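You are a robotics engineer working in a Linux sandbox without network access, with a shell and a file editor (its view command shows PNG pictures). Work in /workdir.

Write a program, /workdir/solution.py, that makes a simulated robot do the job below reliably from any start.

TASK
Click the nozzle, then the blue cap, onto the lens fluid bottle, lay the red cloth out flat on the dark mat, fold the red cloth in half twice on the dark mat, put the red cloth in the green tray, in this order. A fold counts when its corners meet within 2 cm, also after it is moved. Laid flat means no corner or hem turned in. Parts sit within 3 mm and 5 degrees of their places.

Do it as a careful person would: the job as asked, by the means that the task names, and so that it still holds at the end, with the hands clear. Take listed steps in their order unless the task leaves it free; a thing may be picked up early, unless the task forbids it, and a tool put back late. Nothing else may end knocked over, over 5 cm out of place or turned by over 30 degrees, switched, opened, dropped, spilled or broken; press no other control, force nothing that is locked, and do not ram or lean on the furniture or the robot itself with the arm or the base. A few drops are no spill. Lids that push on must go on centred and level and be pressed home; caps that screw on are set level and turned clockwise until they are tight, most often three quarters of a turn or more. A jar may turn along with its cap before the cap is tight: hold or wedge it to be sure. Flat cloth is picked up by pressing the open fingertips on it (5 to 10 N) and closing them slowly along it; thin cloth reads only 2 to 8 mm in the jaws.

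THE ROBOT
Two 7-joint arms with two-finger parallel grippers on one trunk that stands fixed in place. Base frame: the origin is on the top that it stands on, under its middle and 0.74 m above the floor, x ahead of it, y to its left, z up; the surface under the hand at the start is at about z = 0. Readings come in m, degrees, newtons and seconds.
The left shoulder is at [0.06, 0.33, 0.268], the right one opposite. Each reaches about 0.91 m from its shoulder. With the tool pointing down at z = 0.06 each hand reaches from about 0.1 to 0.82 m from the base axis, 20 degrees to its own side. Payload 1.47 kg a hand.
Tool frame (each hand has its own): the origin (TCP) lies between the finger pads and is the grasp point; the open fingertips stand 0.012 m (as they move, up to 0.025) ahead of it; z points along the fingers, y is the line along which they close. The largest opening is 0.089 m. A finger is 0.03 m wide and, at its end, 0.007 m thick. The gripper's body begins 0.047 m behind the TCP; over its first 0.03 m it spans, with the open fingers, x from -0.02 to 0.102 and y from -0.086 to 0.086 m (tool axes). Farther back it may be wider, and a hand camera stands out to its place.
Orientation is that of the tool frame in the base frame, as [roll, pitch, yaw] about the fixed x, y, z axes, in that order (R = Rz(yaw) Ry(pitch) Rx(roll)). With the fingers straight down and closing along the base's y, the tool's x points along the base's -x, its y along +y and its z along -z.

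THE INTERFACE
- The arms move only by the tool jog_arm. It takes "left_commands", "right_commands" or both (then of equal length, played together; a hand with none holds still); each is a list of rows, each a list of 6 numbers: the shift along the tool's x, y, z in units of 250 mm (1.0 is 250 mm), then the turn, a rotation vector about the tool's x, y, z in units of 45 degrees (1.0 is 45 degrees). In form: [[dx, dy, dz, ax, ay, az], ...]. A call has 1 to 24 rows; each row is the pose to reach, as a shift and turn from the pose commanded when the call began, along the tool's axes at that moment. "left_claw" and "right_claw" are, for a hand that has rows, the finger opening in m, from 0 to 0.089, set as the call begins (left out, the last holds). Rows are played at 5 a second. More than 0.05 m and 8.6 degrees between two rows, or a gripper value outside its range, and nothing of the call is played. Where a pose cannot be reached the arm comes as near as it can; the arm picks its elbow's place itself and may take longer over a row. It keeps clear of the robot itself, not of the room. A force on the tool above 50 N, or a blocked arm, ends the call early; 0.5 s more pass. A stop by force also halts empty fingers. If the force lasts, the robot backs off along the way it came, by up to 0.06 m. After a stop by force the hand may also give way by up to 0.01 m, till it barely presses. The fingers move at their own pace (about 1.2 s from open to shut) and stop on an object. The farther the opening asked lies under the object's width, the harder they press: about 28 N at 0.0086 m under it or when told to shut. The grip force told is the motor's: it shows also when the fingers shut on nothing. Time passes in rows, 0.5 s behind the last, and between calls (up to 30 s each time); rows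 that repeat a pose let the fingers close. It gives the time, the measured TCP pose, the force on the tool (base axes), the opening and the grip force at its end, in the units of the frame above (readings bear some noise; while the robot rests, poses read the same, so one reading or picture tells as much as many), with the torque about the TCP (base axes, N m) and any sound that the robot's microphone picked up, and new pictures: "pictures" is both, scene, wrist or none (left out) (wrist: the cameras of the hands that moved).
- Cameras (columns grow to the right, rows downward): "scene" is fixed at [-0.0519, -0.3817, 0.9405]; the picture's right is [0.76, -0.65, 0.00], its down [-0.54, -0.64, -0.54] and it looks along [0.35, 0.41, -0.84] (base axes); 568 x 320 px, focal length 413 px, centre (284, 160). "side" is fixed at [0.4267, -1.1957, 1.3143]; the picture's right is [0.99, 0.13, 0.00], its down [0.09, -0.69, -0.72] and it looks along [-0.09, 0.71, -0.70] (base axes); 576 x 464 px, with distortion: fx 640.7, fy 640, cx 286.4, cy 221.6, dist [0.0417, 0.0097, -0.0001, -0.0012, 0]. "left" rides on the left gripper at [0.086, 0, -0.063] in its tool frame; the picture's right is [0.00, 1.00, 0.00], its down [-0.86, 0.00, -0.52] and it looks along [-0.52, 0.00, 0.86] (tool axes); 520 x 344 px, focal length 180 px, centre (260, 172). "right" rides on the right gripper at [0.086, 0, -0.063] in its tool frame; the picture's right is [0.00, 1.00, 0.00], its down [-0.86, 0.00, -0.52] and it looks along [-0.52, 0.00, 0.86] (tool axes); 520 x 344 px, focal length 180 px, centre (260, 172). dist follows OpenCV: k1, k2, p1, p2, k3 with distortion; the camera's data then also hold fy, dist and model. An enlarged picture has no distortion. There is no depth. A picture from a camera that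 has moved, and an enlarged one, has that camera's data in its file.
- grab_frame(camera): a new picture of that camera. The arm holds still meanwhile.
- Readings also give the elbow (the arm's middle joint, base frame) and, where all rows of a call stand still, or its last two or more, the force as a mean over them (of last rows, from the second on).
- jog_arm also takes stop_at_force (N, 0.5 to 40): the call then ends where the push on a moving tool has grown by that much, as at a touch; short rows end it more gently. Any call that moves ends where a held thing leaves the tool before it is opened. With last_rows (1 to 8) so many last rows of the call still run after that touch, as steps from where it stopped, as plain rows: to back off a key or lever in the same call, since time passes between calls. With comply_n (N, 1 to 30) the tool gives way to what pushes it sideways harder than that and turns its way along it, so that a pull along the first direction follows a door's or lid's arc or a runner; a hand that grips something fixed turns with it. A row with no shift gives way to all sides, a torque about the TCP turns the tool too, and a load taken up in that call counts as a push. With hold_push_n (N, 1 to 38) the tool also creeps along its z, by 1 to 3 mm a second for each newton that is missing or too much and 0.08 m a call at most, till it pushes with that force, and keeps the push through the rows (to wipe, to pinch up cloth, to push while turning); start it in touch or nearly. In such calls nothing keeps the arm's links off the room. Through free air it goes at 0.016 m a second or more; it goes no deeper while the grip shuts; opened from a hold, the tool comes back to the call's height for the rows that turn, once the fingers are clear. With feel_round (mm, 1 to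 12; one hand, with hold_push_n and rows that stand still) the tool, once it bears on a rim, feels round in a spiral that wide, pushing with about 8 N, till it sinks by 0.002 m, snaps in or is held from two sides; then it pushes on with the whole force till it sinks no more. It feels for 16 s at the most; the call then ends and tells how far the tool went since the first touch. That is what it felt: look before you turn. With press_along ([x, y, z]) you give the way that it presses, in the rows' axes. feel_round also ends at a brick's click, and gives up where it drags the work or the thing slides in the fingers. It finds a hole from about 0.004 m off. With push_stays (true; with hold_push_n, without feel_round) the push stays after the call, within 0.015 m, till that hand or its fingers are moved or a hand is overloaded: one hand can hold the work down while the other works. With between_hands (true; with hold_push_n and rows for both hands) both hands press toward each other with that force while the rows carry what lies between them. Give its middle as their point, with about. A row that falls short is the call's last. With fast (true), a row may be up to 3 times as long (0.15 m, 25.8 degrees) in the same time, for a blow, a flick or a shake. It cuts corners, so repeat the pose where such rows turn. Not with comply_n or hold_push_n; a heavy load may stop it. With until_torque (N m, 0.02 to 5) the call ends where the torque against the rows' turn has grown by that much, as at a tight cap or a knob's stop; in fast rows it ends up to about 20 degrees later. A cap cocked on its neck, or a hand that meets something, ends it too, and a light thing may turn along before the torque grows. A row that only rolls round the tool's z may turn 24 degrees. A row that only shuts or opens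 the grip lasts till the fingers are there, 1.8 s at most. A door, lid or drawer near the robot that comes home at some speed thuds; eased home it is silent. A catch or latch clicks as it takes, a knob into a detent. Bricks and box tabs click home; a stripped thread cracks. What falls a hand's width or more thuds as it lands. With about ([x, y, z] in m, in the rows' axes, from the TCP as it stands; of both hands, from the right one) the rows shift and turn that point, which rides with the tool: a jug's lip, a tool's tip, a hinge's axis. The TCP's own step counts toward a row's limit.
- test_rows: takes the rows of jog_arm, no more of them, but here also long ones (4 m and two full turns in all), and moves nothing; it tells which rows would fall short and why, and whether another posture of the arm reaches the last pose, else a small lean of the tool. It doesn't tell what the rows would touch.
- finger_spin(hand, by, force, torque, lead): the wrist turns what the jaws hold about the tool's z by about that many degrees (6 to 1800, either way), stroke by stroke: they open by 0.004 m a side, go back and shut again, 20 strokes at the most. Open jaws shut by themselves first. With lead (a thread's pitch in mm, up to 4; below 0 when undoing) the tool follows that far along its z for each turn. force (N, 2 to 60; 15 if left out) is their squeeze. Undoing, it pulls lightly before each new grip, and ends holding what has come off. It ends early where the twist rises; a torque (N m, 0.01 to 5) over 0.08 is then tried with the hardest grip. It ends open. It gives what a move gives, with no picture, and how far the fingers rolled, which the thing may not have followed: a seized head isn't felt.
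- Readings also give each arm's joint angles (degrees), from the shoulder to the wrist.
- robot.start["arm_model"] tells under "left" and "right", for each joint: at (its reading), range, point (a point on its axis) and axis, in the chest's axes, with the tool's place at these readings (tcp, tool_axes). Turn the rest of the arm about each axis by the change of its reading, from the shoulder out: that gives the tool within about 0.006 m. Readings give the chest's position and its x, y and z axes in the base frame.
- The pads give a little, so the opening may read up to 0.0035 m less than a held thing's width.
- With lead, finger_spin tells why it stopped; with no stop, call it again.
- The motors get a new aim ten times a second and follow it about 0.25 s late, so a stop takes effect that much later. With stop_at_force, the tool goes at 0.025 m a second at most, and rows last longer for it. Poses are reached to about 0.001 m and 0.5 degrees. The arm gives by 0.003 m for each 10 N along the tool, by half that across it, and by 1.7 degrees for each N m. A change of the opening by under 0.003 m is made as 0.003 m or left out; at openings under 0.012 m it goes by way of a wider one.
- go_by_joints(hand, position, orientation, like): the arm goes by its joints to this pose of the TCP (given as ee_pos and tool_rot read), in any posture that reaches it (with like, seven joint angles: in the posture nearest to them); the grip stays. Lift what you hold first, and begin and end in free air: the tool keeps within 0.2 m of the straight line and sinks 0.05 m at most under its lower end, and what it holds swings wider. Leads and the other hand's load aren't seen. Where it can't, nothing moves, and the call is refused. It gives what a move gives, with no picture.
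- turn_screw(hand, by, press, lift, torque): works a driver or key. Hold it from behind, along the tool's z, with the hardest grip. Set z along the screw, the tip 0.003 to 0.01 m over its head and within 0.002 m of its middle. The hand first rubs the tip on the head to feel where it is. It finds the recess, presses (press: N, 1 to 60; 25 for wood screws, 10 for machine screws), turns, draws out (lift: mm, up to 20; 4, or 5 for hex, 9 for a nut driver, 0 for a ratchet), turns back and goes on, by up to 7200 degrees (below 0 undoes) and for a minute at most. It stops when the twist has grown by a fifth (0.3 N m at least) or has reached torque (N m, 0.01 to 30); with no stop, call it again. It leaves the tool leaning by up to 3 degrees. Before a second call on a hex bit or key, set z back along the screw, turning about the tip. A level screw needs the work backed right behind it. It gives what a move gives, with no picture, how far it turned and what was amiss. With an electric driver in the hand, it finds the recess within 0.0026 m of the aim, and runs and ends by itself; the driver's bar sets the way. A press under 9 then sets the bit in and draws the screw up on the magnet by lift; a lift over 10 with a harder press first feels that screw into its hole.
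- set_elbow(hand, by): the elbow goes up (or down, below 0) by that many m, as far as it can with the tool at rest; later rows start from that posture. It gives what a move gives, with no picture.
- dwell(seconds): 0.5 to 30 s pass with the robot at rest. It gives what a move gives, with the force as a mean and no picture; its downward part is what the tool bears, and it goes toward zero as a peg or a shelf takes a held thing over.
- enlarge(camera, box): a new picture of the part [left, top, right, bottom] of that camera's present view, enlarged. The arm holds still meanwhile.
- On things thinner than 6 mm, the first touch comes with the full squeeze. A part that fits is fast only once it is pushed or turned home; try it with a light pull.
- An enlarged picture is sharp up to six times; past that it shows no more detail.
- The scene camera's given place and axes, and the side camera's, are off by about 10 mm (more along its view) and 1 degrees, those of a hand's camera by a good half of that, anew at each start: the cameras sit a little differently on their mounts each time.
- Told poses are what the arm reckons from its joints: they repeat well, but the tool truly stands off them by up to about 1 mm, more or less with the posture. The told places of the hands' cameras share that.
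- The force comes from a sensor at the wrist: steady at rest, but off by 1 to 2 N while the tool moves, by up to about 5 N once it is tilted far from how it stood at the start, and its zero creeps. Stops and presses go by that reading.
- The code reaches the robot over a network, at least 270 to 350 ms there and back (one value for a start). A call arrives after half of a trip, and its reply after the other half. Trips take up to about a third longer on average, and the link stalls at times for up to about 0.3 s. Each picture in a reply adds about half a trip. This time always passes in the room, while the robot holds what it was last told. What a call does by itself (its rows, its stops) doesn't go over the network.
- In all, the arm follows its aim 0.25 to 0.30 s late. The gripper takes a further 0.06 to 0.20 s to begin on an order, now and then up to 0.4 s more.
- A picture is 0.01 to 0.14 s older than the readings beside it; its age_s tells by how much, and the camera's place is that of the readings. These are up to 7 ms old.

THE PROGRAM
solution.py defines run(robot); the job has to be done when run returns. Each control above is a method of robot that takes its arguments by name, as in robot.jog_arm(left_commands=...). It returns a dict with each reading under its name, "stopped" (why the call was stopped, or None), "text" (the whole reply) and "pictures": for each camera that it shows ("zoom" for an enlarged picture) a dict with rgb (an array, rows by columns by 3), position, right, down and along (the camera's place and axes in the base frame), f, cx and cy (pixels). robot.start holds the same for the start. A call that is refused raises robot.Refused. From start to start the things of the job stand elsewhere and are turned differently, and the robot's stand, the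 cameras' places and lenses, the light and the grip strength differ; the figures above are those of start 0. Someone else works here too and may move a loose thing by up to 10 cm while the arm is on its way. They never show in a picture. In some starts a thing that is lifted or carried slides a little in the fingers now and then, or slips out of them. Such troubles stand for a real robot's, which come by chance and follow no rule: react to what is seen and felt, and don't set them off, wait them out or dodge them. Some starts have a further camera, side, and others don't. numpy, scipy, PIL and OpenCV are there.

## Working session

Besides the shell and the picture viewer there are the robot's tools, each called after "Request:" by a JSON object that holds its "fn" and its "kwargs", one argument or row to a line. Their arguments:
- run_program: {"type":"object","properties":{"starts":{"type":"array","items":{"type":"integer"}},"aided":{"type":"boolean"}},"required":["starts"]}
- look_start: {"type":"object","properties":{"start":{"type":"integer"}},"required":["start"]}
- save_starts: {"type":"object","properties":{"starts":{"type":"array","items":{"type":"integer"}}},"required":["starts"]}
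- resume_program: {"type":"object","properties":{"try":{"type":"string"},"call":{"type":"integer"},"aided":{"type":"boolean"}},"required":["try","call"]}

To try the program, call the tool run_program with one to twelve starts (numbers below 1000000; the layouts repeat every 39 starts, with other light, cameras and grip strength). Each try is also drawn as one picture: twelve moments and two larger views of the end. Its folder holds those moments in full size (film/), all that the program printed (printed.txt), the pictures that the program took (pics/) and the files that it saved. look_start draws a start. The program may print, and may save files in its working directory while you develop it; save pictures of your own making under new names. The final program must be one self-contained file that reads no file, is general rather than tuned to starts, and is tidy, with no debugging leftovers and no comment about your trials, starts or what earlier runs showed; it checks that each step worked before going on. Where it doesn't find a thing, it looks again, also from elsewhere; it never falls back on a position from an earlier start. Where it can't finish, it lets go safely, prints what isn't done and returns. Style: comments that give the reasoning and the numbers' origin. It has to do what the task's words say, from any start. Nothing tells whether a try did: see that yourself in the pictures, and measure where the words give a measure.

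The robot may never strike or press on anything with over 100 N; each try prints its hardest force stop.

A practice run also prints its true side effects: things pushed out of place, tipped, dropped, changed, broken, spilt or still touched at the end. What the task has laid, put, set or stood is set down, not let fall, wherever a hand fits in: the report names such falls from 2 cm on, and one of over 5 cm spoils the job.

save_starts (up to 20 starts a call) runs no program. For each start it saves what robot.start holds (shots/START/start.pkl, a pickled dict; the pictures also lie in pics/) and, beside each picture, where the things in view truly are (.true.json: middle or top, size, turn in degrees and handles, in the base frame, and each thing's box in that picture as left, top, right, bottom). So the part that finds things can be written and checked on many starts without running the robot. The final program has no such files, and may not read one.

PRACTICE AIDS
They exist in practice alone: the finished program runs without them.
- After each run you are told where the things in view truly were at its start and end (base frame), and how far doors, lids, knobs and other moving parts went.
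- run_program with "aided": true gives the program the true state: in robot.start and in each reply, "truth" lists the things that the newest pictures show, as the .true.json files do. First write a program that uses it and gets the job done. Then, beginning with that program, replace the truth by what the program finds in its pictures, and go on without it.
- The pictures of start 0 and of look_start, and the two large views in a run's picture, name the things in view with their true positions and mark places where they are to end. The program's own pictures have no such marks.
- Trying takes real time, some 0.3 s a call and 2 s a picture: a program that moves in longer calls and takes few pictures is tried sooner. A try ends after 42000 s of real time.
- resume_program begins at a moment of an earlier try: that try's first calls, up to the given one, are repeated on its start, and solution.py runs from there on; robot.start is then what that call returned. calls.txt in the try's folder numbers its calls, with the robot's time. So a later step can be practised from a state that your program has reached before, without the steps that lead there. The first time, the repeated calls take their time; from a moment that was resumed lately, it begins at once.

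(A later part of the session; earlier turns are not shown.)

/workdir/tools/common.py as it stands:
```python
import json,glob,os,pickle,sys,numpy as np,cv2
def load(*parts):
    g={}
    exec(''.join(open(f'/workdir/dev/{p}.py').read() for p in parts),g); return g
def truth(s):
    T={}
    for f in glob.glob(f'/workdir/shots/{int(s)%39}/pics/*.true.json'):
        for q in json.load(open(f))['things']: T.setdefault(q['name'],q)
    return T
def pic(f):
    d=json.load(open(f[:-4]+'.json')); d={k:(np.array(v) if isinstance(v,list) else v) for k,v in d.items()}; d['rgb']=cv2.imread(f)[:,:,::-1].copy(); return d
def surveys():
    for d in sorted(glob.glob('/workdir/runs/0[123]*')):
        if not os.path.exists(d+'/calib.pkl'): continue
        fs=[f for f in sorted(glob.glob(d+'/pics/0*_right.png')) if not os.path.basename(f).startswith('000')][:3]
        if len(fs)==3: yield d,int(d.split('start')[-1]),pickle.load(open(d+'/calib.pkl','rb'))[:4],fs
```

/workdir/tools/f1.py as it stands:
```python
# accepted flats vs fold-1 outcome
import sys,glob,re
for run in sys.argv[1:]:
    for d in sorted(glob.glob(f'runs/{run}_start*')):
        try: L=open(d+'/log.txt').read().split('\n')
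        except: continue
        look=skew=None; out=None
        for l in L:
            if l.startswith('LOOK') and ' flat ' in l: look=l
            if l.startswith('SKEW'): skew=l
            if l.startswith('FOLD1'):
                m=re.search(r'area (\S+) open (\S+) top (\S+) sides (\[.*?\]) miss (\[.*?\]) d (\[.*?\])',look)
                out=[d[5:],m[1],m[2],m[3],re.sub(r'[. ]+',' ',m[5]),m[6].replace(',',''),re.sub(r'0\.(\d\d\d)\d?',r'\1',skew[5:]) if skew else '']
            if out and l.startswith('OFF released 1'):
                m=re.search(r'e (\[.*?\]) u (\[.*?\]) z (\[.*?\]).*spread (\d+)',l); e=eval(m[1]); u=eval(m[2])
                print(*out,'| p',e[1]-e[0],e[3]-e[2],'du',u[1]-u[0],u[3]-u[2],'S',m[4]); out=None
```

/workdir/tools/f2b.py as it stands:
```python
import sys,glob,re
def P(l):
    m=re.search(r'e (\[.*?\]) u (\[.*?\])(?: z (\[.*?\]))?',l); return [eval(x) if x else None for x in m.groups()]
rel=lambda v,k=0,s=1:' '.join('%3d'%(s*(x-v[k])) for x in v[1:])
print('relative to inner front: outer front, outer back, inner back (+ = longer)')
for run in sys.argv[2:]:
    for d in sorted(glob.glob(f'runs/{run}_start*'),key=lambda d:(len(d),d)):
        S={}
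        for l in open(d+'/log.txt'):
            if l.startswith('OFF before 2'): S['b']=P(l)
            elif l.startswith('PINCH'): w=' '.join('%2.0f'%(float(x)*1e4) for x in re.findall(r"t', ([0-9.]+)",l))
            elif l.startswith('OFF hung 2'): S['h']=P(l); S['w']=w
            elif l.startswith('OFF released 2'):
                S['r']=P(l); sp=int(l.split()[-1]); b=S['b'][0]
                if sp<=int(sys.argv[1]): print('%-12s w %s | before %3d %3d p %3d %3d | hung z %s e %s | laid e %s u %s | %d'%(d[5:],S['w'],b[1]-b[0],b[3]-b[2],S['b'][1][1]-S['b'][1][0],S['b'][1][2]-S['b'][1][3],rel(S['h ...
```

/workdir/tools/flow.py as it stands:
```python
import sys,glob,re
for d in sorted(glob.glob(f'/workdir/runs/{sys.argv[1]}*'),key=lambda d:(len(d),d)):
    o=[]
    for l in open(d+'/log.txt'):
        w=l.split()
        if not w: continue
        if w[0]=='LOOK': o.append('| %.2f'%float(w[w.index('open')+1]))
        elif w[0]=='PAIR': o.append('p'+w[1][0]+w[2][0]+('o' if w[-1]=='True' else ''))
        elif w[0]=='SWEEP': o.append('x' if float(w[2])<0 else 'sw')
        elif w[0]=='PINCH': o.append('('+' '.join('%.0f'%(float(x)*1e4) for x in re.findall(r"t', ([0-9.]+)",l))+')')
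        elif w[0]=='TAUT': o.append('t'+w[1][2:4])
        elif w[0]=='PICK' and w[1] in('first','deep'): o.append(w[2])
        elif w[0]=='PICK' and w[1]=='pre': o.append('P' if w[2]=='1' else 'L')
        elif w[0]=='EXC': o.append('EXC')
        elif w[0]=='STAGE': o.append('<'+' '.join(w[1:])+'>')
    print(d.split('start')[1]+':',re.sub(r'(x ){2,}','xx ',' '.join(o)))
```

```bash
cd /workdir && python3 tools/f2b.py 200 051; python3 tools/flow.py 051; python3 tools/f1.py 051
```

```text
relative to inner front: outer front, outer back, inner back (+ = longer)
051_start1   w 24 17 | before   1   5 p   1  -1 | hung z -33 -36   0 e  -3 -29 -19 | laid e -26 -20   6 u -92 -86 -15 | 96
051_start1   w 29 12 | before -22 -21 p  -9  -2 | hung z   5  57  69 e   4 -31 -16 | laid e  -7  62  70 u   0  67  61 | 98
051_start2   w 36 15 | before -19  -7 p -14   0 | hung z -50 -55   0 e  34   6 -28 | laid e -54 -52   5 u -72 -67   0 | 93
051_start3   w 34 15 | before -14  -3 p   3   3 | hung z -11  -7  22 e  47   1   8 | laid e -17   0  28 u  -5   2  28 | 56
051_start6   w 32 20 | before  13 -15 p -10   1 | hung z -10 -23  -4 e  17 -31   5 | laid e -25 -20  -8 u -15 -17 -20 | 30
051_start7   w 23 16 | before   1   2 p   0   0 | hung z  -7  85  99 e  17 -17   1 | laid e -10  92 110 u   0  90 118 | 168
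051_start10  w 30 11 | before -15   4 p  -1  -2 | hung z -49 -27   0 e -14 -41 -19 | laid e -58 -24  -4 u -81 -51  -4 | 100
051_start15  w 36 24 | before   0   1 p   5  -1 | hung z  -6 -12  -1 e  11  -9  -5 | laid e -17   2   3 u  -9   3   4 | 24
051_start15  w 27 27 | before  -3   2 p  -1  -4 | hung z -10  -7  -4 e  14 -20 -21 | laid e -10   4   2 u  -5   3   6 | 16
051_start18  w 31 24 | before   0  -3 p   6  -1 | hung z  19 -12   5 e  17  -5   0 | laid e  10  -4   8 u  19   1  18 | 22
051_start19  w 19 24 | before  -5   3 p   3  -1 | hung z -10  18  23 e  10  -9 -11 | laid e -13  20  25 u   0  24  34 | 51
051_start19  w 29 16 | before  -2  -3 p  -1   2 | hung z  -5 -13  -1 e  18 -27  -2 | laid e -16  -6  -2 u  -4   3   3 | 22
051_start26  w 41 17 | before  -8 -22 p  -3   9 | hung z  -2  -3   4 e   9 -12  -4 | laid e  -7   4   5 u  -1   7   1 | 16
051_start26  w 29 12 | before -18 -80 p -10   8 | hung z  11 -39  -2 e  40 -12   0 | laid e -35 -33   2 u  22 -12  -6 | 46
1: | 0.29 p3h (24 19) t18 | 0.39 p32 (19 19) t25 | 0.84 x | 0.94 x | 0.94 p01 (19 19) t27 | 0.96 sw | 0.98 sw | 1.00 <flat> (19 19) | 0.51 <strip spread 5 True box [150.9 302.4] miss 7.6> (24 17) | 0.28 <packet spread 96 False box [161.4 176.2] miss 28.8> | 0.28 pNh (29 19) t11 | 0.31 p0h (41 31) t12 | 0.34 p3h (19 17) t11 | 0.38 p13 (19 108) t33 | 0.39 pN0 (24 19) t22 | 0.68 p12 (19 19) t26 | 0.96 <flat> (19 24) | 0.51 <strip spread 17 True box [151. 300.5] miss 3.1> (19) | 0.50 <bared spread 26 True box [152.7 305.2] miss 6.2> (29 12) | 0.31 <packet spread 98 False box [177.3 193.9] miss 47.5> | 0.31 pNh (41 24) t12 | 0.30
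2: | 0.29 p3h (84 15) t17 | 0.57 p30 (21 21) t25 | 0.92 sw | 0.96 sw | 0.98 <flat> (21 21) | 0.51 <strip spread 7 True box [151.3 300.7] miss 4.5> (21) | 0.50 <bared spread 24 True box [155.5 305.1] miss 7.0> (36 15) | 0.31 <packet spread 93 False box [176.6 199.3] miss 44.2> | 0.31 p2h (0 21) (40) t12 | 0.40 p32 (36 21) t23 | 0.40 p2h (29 21) t19 | 0.39 p3h (25 25) t17 | 0.39 p32 (29 25) t24 | 0.36 p0h (21 51) t12 | 0.35 p02 (21 25) t33 | 0.48 p2N (8 21) t19 | 0.31 pNh (36 47) t11 | 0.33 pNh (21 25) t14 | 0.36 p0h (21 32) t14 | 0.39
3: | 0.31 p3h (15 23) t15 | 0.60 p30 (23 15) t25 | 0.83 x | 0.90 sw | 0.94 sw | 0.93 sw | 0.92 sw | 0.94 p01 (19 23) t24 | 0.93 x | 0.96 sw | 0.96 sw | 0.96 sw | 0.95 p12o (19 15) t27 | 0.80 x | 0.81 x | 0.81 xx sw | 0.82 xx sw | 0.87 p03 (19 19) t27 | 0.96 sw | 0.97 sw | 0.99 <flat> (19 19) | 0.51 <strip spread 19 True box [148.9 302.1] miss 5.7> (19) | 0.49 <bared spread 21 True box [155.5 298.1] miss 9.1> (34 15) | 0.29 <packet spread 56 False box [159.8 178.3] miss 26.6> | 0.29 p1h (19 15) t12 | 0.44 p12 (23 27) t22 | 0.43 p2h (110 46) t17 | 0.49
4: | 0.28 p3h p3h (55 21) t15 | 0.40 p31 (21 21) t33 | 0.45 p10 (44 25) t19 | 0.40 pN0 (21 32) t17 | 0.48 pN2 (21 21) t20 | 0.70 p12 (21 32) t25 | 0.80 x | 0.86 x | 0.86 pN3 (91 25) t24 | 0.87 sw | 0.92 sw | 0.91 sw | 0.91 sw | 0.92 x | 0.94 sw | 0.93 p30 (21 21) t24 | 0.89 x | 0.90 x sw | 0.90 sw | 0.88 sw | 0.85 sw | 0.88 sw | 0.89 sw | 0.89 sw | 0.89 sw | 0.89 sw | 0.93
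6: | 0.29 p3h (44 0) (100) t14 | 0.37 p2h (20 20) t12 | 0.66 p12 (20 20) t26 | 0.91 x | 0.96 sw | 0.96 <flat> (20 20) | 0.50 <strip spread 23 True box [151.4 300.6] miss 5.8> (20) | 0.49 <bared spread 17 True box [154.5 300.1] miss 8.1> (32 20) | 0.27 <packet spread 30 False box [152.8 163.5] miss 6.4> | 0.27 pNh (56 0) (40) t12 | 0.23 pNh (24 24) t12 | 0.24 pNh (28 20) t10 | 0.26 p3N (44 20) t16 | 0.31 p3h (20 0) (36) t15 | 0.37 p2h (24 20) t20 | 0.35 pNh (24 20) t19 | 0.46 p3N (28 20) t21 | 0.36 pNh (92 28) t19 | 0.42 p21 (36 20) t28 | 0.42 p32 (20 20) t22 | 0.80
7: | 0.31 p3h (29 21) t20 | 0.54 p32 (21 21) t26 | 0.94 sw | 0.96 sw | 0.98 <flat> (21 21) | 0.52 <strip spread 4 True box [152.1 300.5] miss 6.6> (36) | 0.50 <bared spread 2 True box [155.7 299. ] miss 8.3> (23 16) | 0.33 <packet spread 168 False box [202.5 218. ] miss 66.9> | 0.33 p0h (29 21) t15 | 0.34 p1h (23 0) (16) t13 | 0.32 p0h (29 21) t12 | 0.22 pNh (44 31) t11 | 0.30 p2h (21 29) t13 | 0.35 p2h (21 23) t14 | 0.27 p0h (29 23) t19 | 0.32 p0h (31 23) t14 | 0.33 pN0 (23 73) t32 | 0.38 pNN (23 29) t18 | 0.30 pNh (21 36) t15 | 0.28
9: | 0.32 p3h (25 0) (20) t17 | 0.55 p32 (20 20) t26 | 0.90 sw | 0.93 sw | 0.92 sw | 0.92 sw | 0.93 p01o (20 20) t27 | 0.80 x | 0.80 x | 0.81 sw | 0.82 sw | 0.84 sw | 0.85 sw | 0.83 sw | 0.84 p32o (20 20) t27 | 0.81 sw | 0.81 x | 0.81 x | 0.82 xx sw | 0.80 p01 (20 25) t25 | 0.92 x | 0.92 x | 0.92 x sw | 0.91 sw | 0.89 x sw | 0.89 sw | 0.89 sw | 0.89
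10: | 0.31 p3h (19 118) t15 | 0.69 p30 (19 19) t25 | 0.97 sw | 0.99 <flat> (19 19) | 0.52 <strip spread 7 True box [151.4 300.3] miss 3.3> (19) | 0.50 <bared spread 16 True box [153.2 298.8] miss 6.9> (30 11) | 0.30 <packet spread 100 False box [180.1 193.8] miss 32.9> | 0.30 p3h (15 0) (34) t12 | 0.26 p0h (19 23) t11 | 0.37 pN0 (0 27) (23) t18 | 0.36 pNh (27 15) t15 | 0.42 p10 (0 19) (23) t18 | 0.41 pN0 (23 19) t24 | 0.62 pN2 (19 19) t25 | 0.89 sw | 0.91 x | 0.92 sw | 0.92 x sw | 0.95 sw | 0.93 p03o (19 19) t27 | 0.82
15: | 0.31 p3h (27 15) t19 | 0.54 p32 (20 20) t25 | 0.94 sw | 0.96 x | 0.95 sw | 0.96 sw | 0.98 <flat> (24 20) | 0.51 <strip spread 4 True box [150.6 298.1] miss 6.6> (36) | 0.50 <bared spread 5 True box [149.2 297.9] miss 5.1> (36 24) | 0.27 <packet spread 24 False box [155.3 156.1] miss 13.2> | 0.27 pNh (32 53) t12 | 0.31 p1h (20 15) t29 | 0.42 pN2 (20 20) t19 | 0.75 p21 (20 20) t27 | 0.95 sw | 0.97 sw | 0.99 <flat> (20 20) | 0.52 <strip spread 8 True box [150.4 301.5] miss 2.8> (27 27) | 0.27 <packet spread 16 True box [152.6 155.1] miss 7.3> (32) | 0.27 <tray spread 11 True box [152.2 153.1] miss 4.3>
18: | 0.31 p3h (48 19) t20 | 0.56 p32 (19 19) t27 | 0.96 sw | 0.96 sw | 0.96 <flat> (19 19) | 0.51 <strip spread 4 True box [150.3 300.2] miss 5.5> (19) | 0.49 <bared spread 6 True box [154.5 299.2] miss 9.7> (31 24) | 0.26 <packet spread 22 False box [152.2 156.1] miss 10.2> | 0.26 pNN (24 24) t11 | 0.29 pNN (89 31) t14 | 0.31 p3h (36 19) t15 | 0.36 p3h (24 19) t12 | 0.54 p23 (19 19) t25 | 0.93 sw | 0.93 sw | 0.95 sw | 0.96 sw | 0.97 <flat> (19 19) | 0.51 <strip spread 16 False box [149.8 306.8] miss 8.5> | 0.51 p23 (24 19) t24 | 0.56 pN0 (17 19) t17 | 0.74 pN2 (24 24) t28 | 0.76
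19: | 0.31 p3h (36 19) t16 | 0.37 p2h (19 19) t15 | 0.65 p01 (19 19) t27 | 0.98 <flat> (19 19) | 0.51 <strip spread 3 True box [149.6 301.5] miss 13.9> (24) | 0.48 <bared spread 7 True box [156.8 297.9] miss 22.3> (19 24) | 0.28 <packet spread 51 False box [159.5 170.2] miss 25.0> | 0.28 p0h (32 24) t10 | 0.22 p0h (56 103) t11 | 0.28 p31 (19 19) t33 | 0.40 pN0 (29 24) t17 | 0.37 p01 (19 19) t25 | 0.90 sw | 0.94 sw | 0.93 sw | 0.96 p30o (19 19) t26 | 0.87 sw | 0.92 sw | 0.95 sw | 0.98 <flat> (19 19) | 0.51 <strip spread 8 True box [149.3 299.7] miss 3.6> (29 16) | 0.27 <packet spread 22 True box [151.5 153.5] miss 5.7> (32) | 0.26 <tray spread 21 True box [149.4 151.5] miss 2.4>
26: | 0.31 p3h (29 19) t20 | 0.52 p32 (72 19) t24 | 0.79 sw | 0.75 p01 (24 19) t26 | 0.91 sw | 0.93 | 0.96 sw | 0.98 <flat> (19 19) | 0.50 <strip spread 24 True box [147.9 296.1] miss 3.7> (31) | 0.50 <bared spread 24 True box [148.4 297.6] miss 3.7> (41 17) | 0.26 <packet spread 16 True box [151.4 152.7] miss 2.0> | 0.26 pNh (55 19) t33 | 0.26 p2N (24 19) t23 | 0.68 p10 (19 19) t26 | 0.92 sw | 0.94 p30o (19 19) t26 | 0.85 sw | 0.96 sw | 0.96 <flat> (19 19) | 0.51 <strip spread 11 True box [150.7 304.1] miss 9.7> (19) | 0.49 <bared spread 80 True box [156.4 300.5] miss 18.7> (29 12) | 0.25 <packet spread 46 True box [149.8 154.3] miss 7.6> (19) | 0.27 <tray spread 62 False box [154.4 164.7] miss 15.8> | 0.27
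051_start1 1.048 1.0 0.007 [2 3 4 3 ] [293 290 297 292 416 413] [412 412] | p -1 1 du 5 -1 S 5
051_start1 1.008 0.96 0.016 [ 6 -1 2 2 ] [287 296 281 283 407 404] [405  409] | p 2 -3 du -6 3 S 17
051_start10 1.035 0.99 0.008 [2 4 6 4 ] [288 292 290 291 413 409] [411 407] | p -2 -3 du 5 6 S 7
051_start15 1.017 0.98 0.007 [ 4 5 2 -0 ] [286 289 294 292 412 409] [407 407] | p 0 3 du 1 0 S 4
051_start15 1.029 0.99 0.009 [ 8 1 3 -2 ] [290 291 293 293 414 411] [410 411] | p -4 0 du 1 3 S 8
051_start18 1.016 0.96 0.01 [5 5 2 4 ] [292 286 295 282 413 404] [403 409] | p -2 1 du 4 1 S 4
051_start18 1.010 0.97 0.009 [-1 3 4 2 ] [287 286 293 293 414 406] [413 400] | p -1 12 du -14 -11 S 16
051_start19 1.006 0.98 0.01 [5 2 2 5 ] [291 291 288 283 410 406] [404 406 ] | p 1 1 du 3 3 S 3
051_start19 1.017 0.98 0.011 [ 3 2 2 -2 ] [290 289 290 293 409 413] [409 413] | p 2 -2 du -2 2 S 8
051_start2 1.026 0.98 0.007 [ 2 5 -1 4 ] [293 293 285 294 413 410] [413 407] | p 0 -5 du -2 -1 S 7
051_start26 1.020 0.98 0.008 [ 5 -2 5 0 ] [295 288 293 292 414 411] [408 412] | p 10 -1 du -22 5 S 24
051_start26 1.024 0.96 0.02 [2 2 3 1 ] [289 287 290 292 414 403] [413 410] | p -8 -2 du -8 -4 S 11
051_start3 1.028 0.99 0.015 [ 2 5 -1 -1 ] [290 295 288 294 413 413] [413 412] | p 2 0 du 3 5 S 19
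051_start6 1.012 0.96 0.019 [3 6 6 4 ] [292 290 279 280 410 396] [408 402] | p 1 -9 du -6 -20 S 23
051_start7 1.036 0.98 0.007 [4 5 1 1 ] [288 289 294 296 412 413] [410 410] | p -1 1 du 2 -3 S 4
```

```bash
cd /workdir && cat tools/sheet.py; ls runs/051_start7 | head -50; python3 tools/sheet.py 6 330 $(for s in 1 2 3 6 7 10 15 18 19 26; do ls runs/051_start$s/p_*.jpg | grep -E 'back|set|tent' | tail -3; done | head -36)
```

```text
import sys,cv2,numpy as np,glob,os
def sheet(files,out,cols=3,w=520):
    ims=[]
    for f in files:
        im=cv2.imread(f) if isinstance(f,str) else f
        im=cv2.resize(im,(w,int(w*im.shape[0]/im.shape[1])),interpolation=cv2.INTER_AREA)
        if isinstance(f,str): cv2.putText(im,os.path.basename(f)[:-4],(4,14),0,0.45,(0,255,255),1)
        ims.append(im)
    rows=[]
    for i in range(0,len(ims),cols):
        r=ims[i:i+cols]; h=max(x.shape[0] for x in r)
        r=[np.pad(x,((0,h-x.shape[0]),(0,0),(0,0))) for x in r]
        while len(r)<cols: r.append(np.zeros_like(r[0]))
        rows.append(np.hstack(r))
    cv2.imwrite(out,np.vstack(rows))
if __name__=='__main__':
    cols=int(sys.argv[1]); w=int(sys.argv[2])
    sheet(sys.argv[3:],'/workdir/views/s.png',cols,w)
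calls.txt
data.pkl
film
film.png
log.txt
p_001_back.jpg
p_002_set.jpg
p_003_tent.jpg
pics
printed.txt
solution.py
v_01flat.jpg
v_02flat.jpg
v_03flat.jpg
v_04flat.jpg
v_05flat.jpg
v_06strip.jpg
v_07strip.jpg
v_08packet.jpg
v_09flat.jpg
v_10flat.jpg
v_11flat.jpg
v_12flat.jpg
v_13flat.jpg
v_14flat.jpg
v_15flat.jpg
v_16flat.jpg
v_17flat.jpg
v_18flat.jpg
v_19flat.jpg
v_20flat.jpg
```

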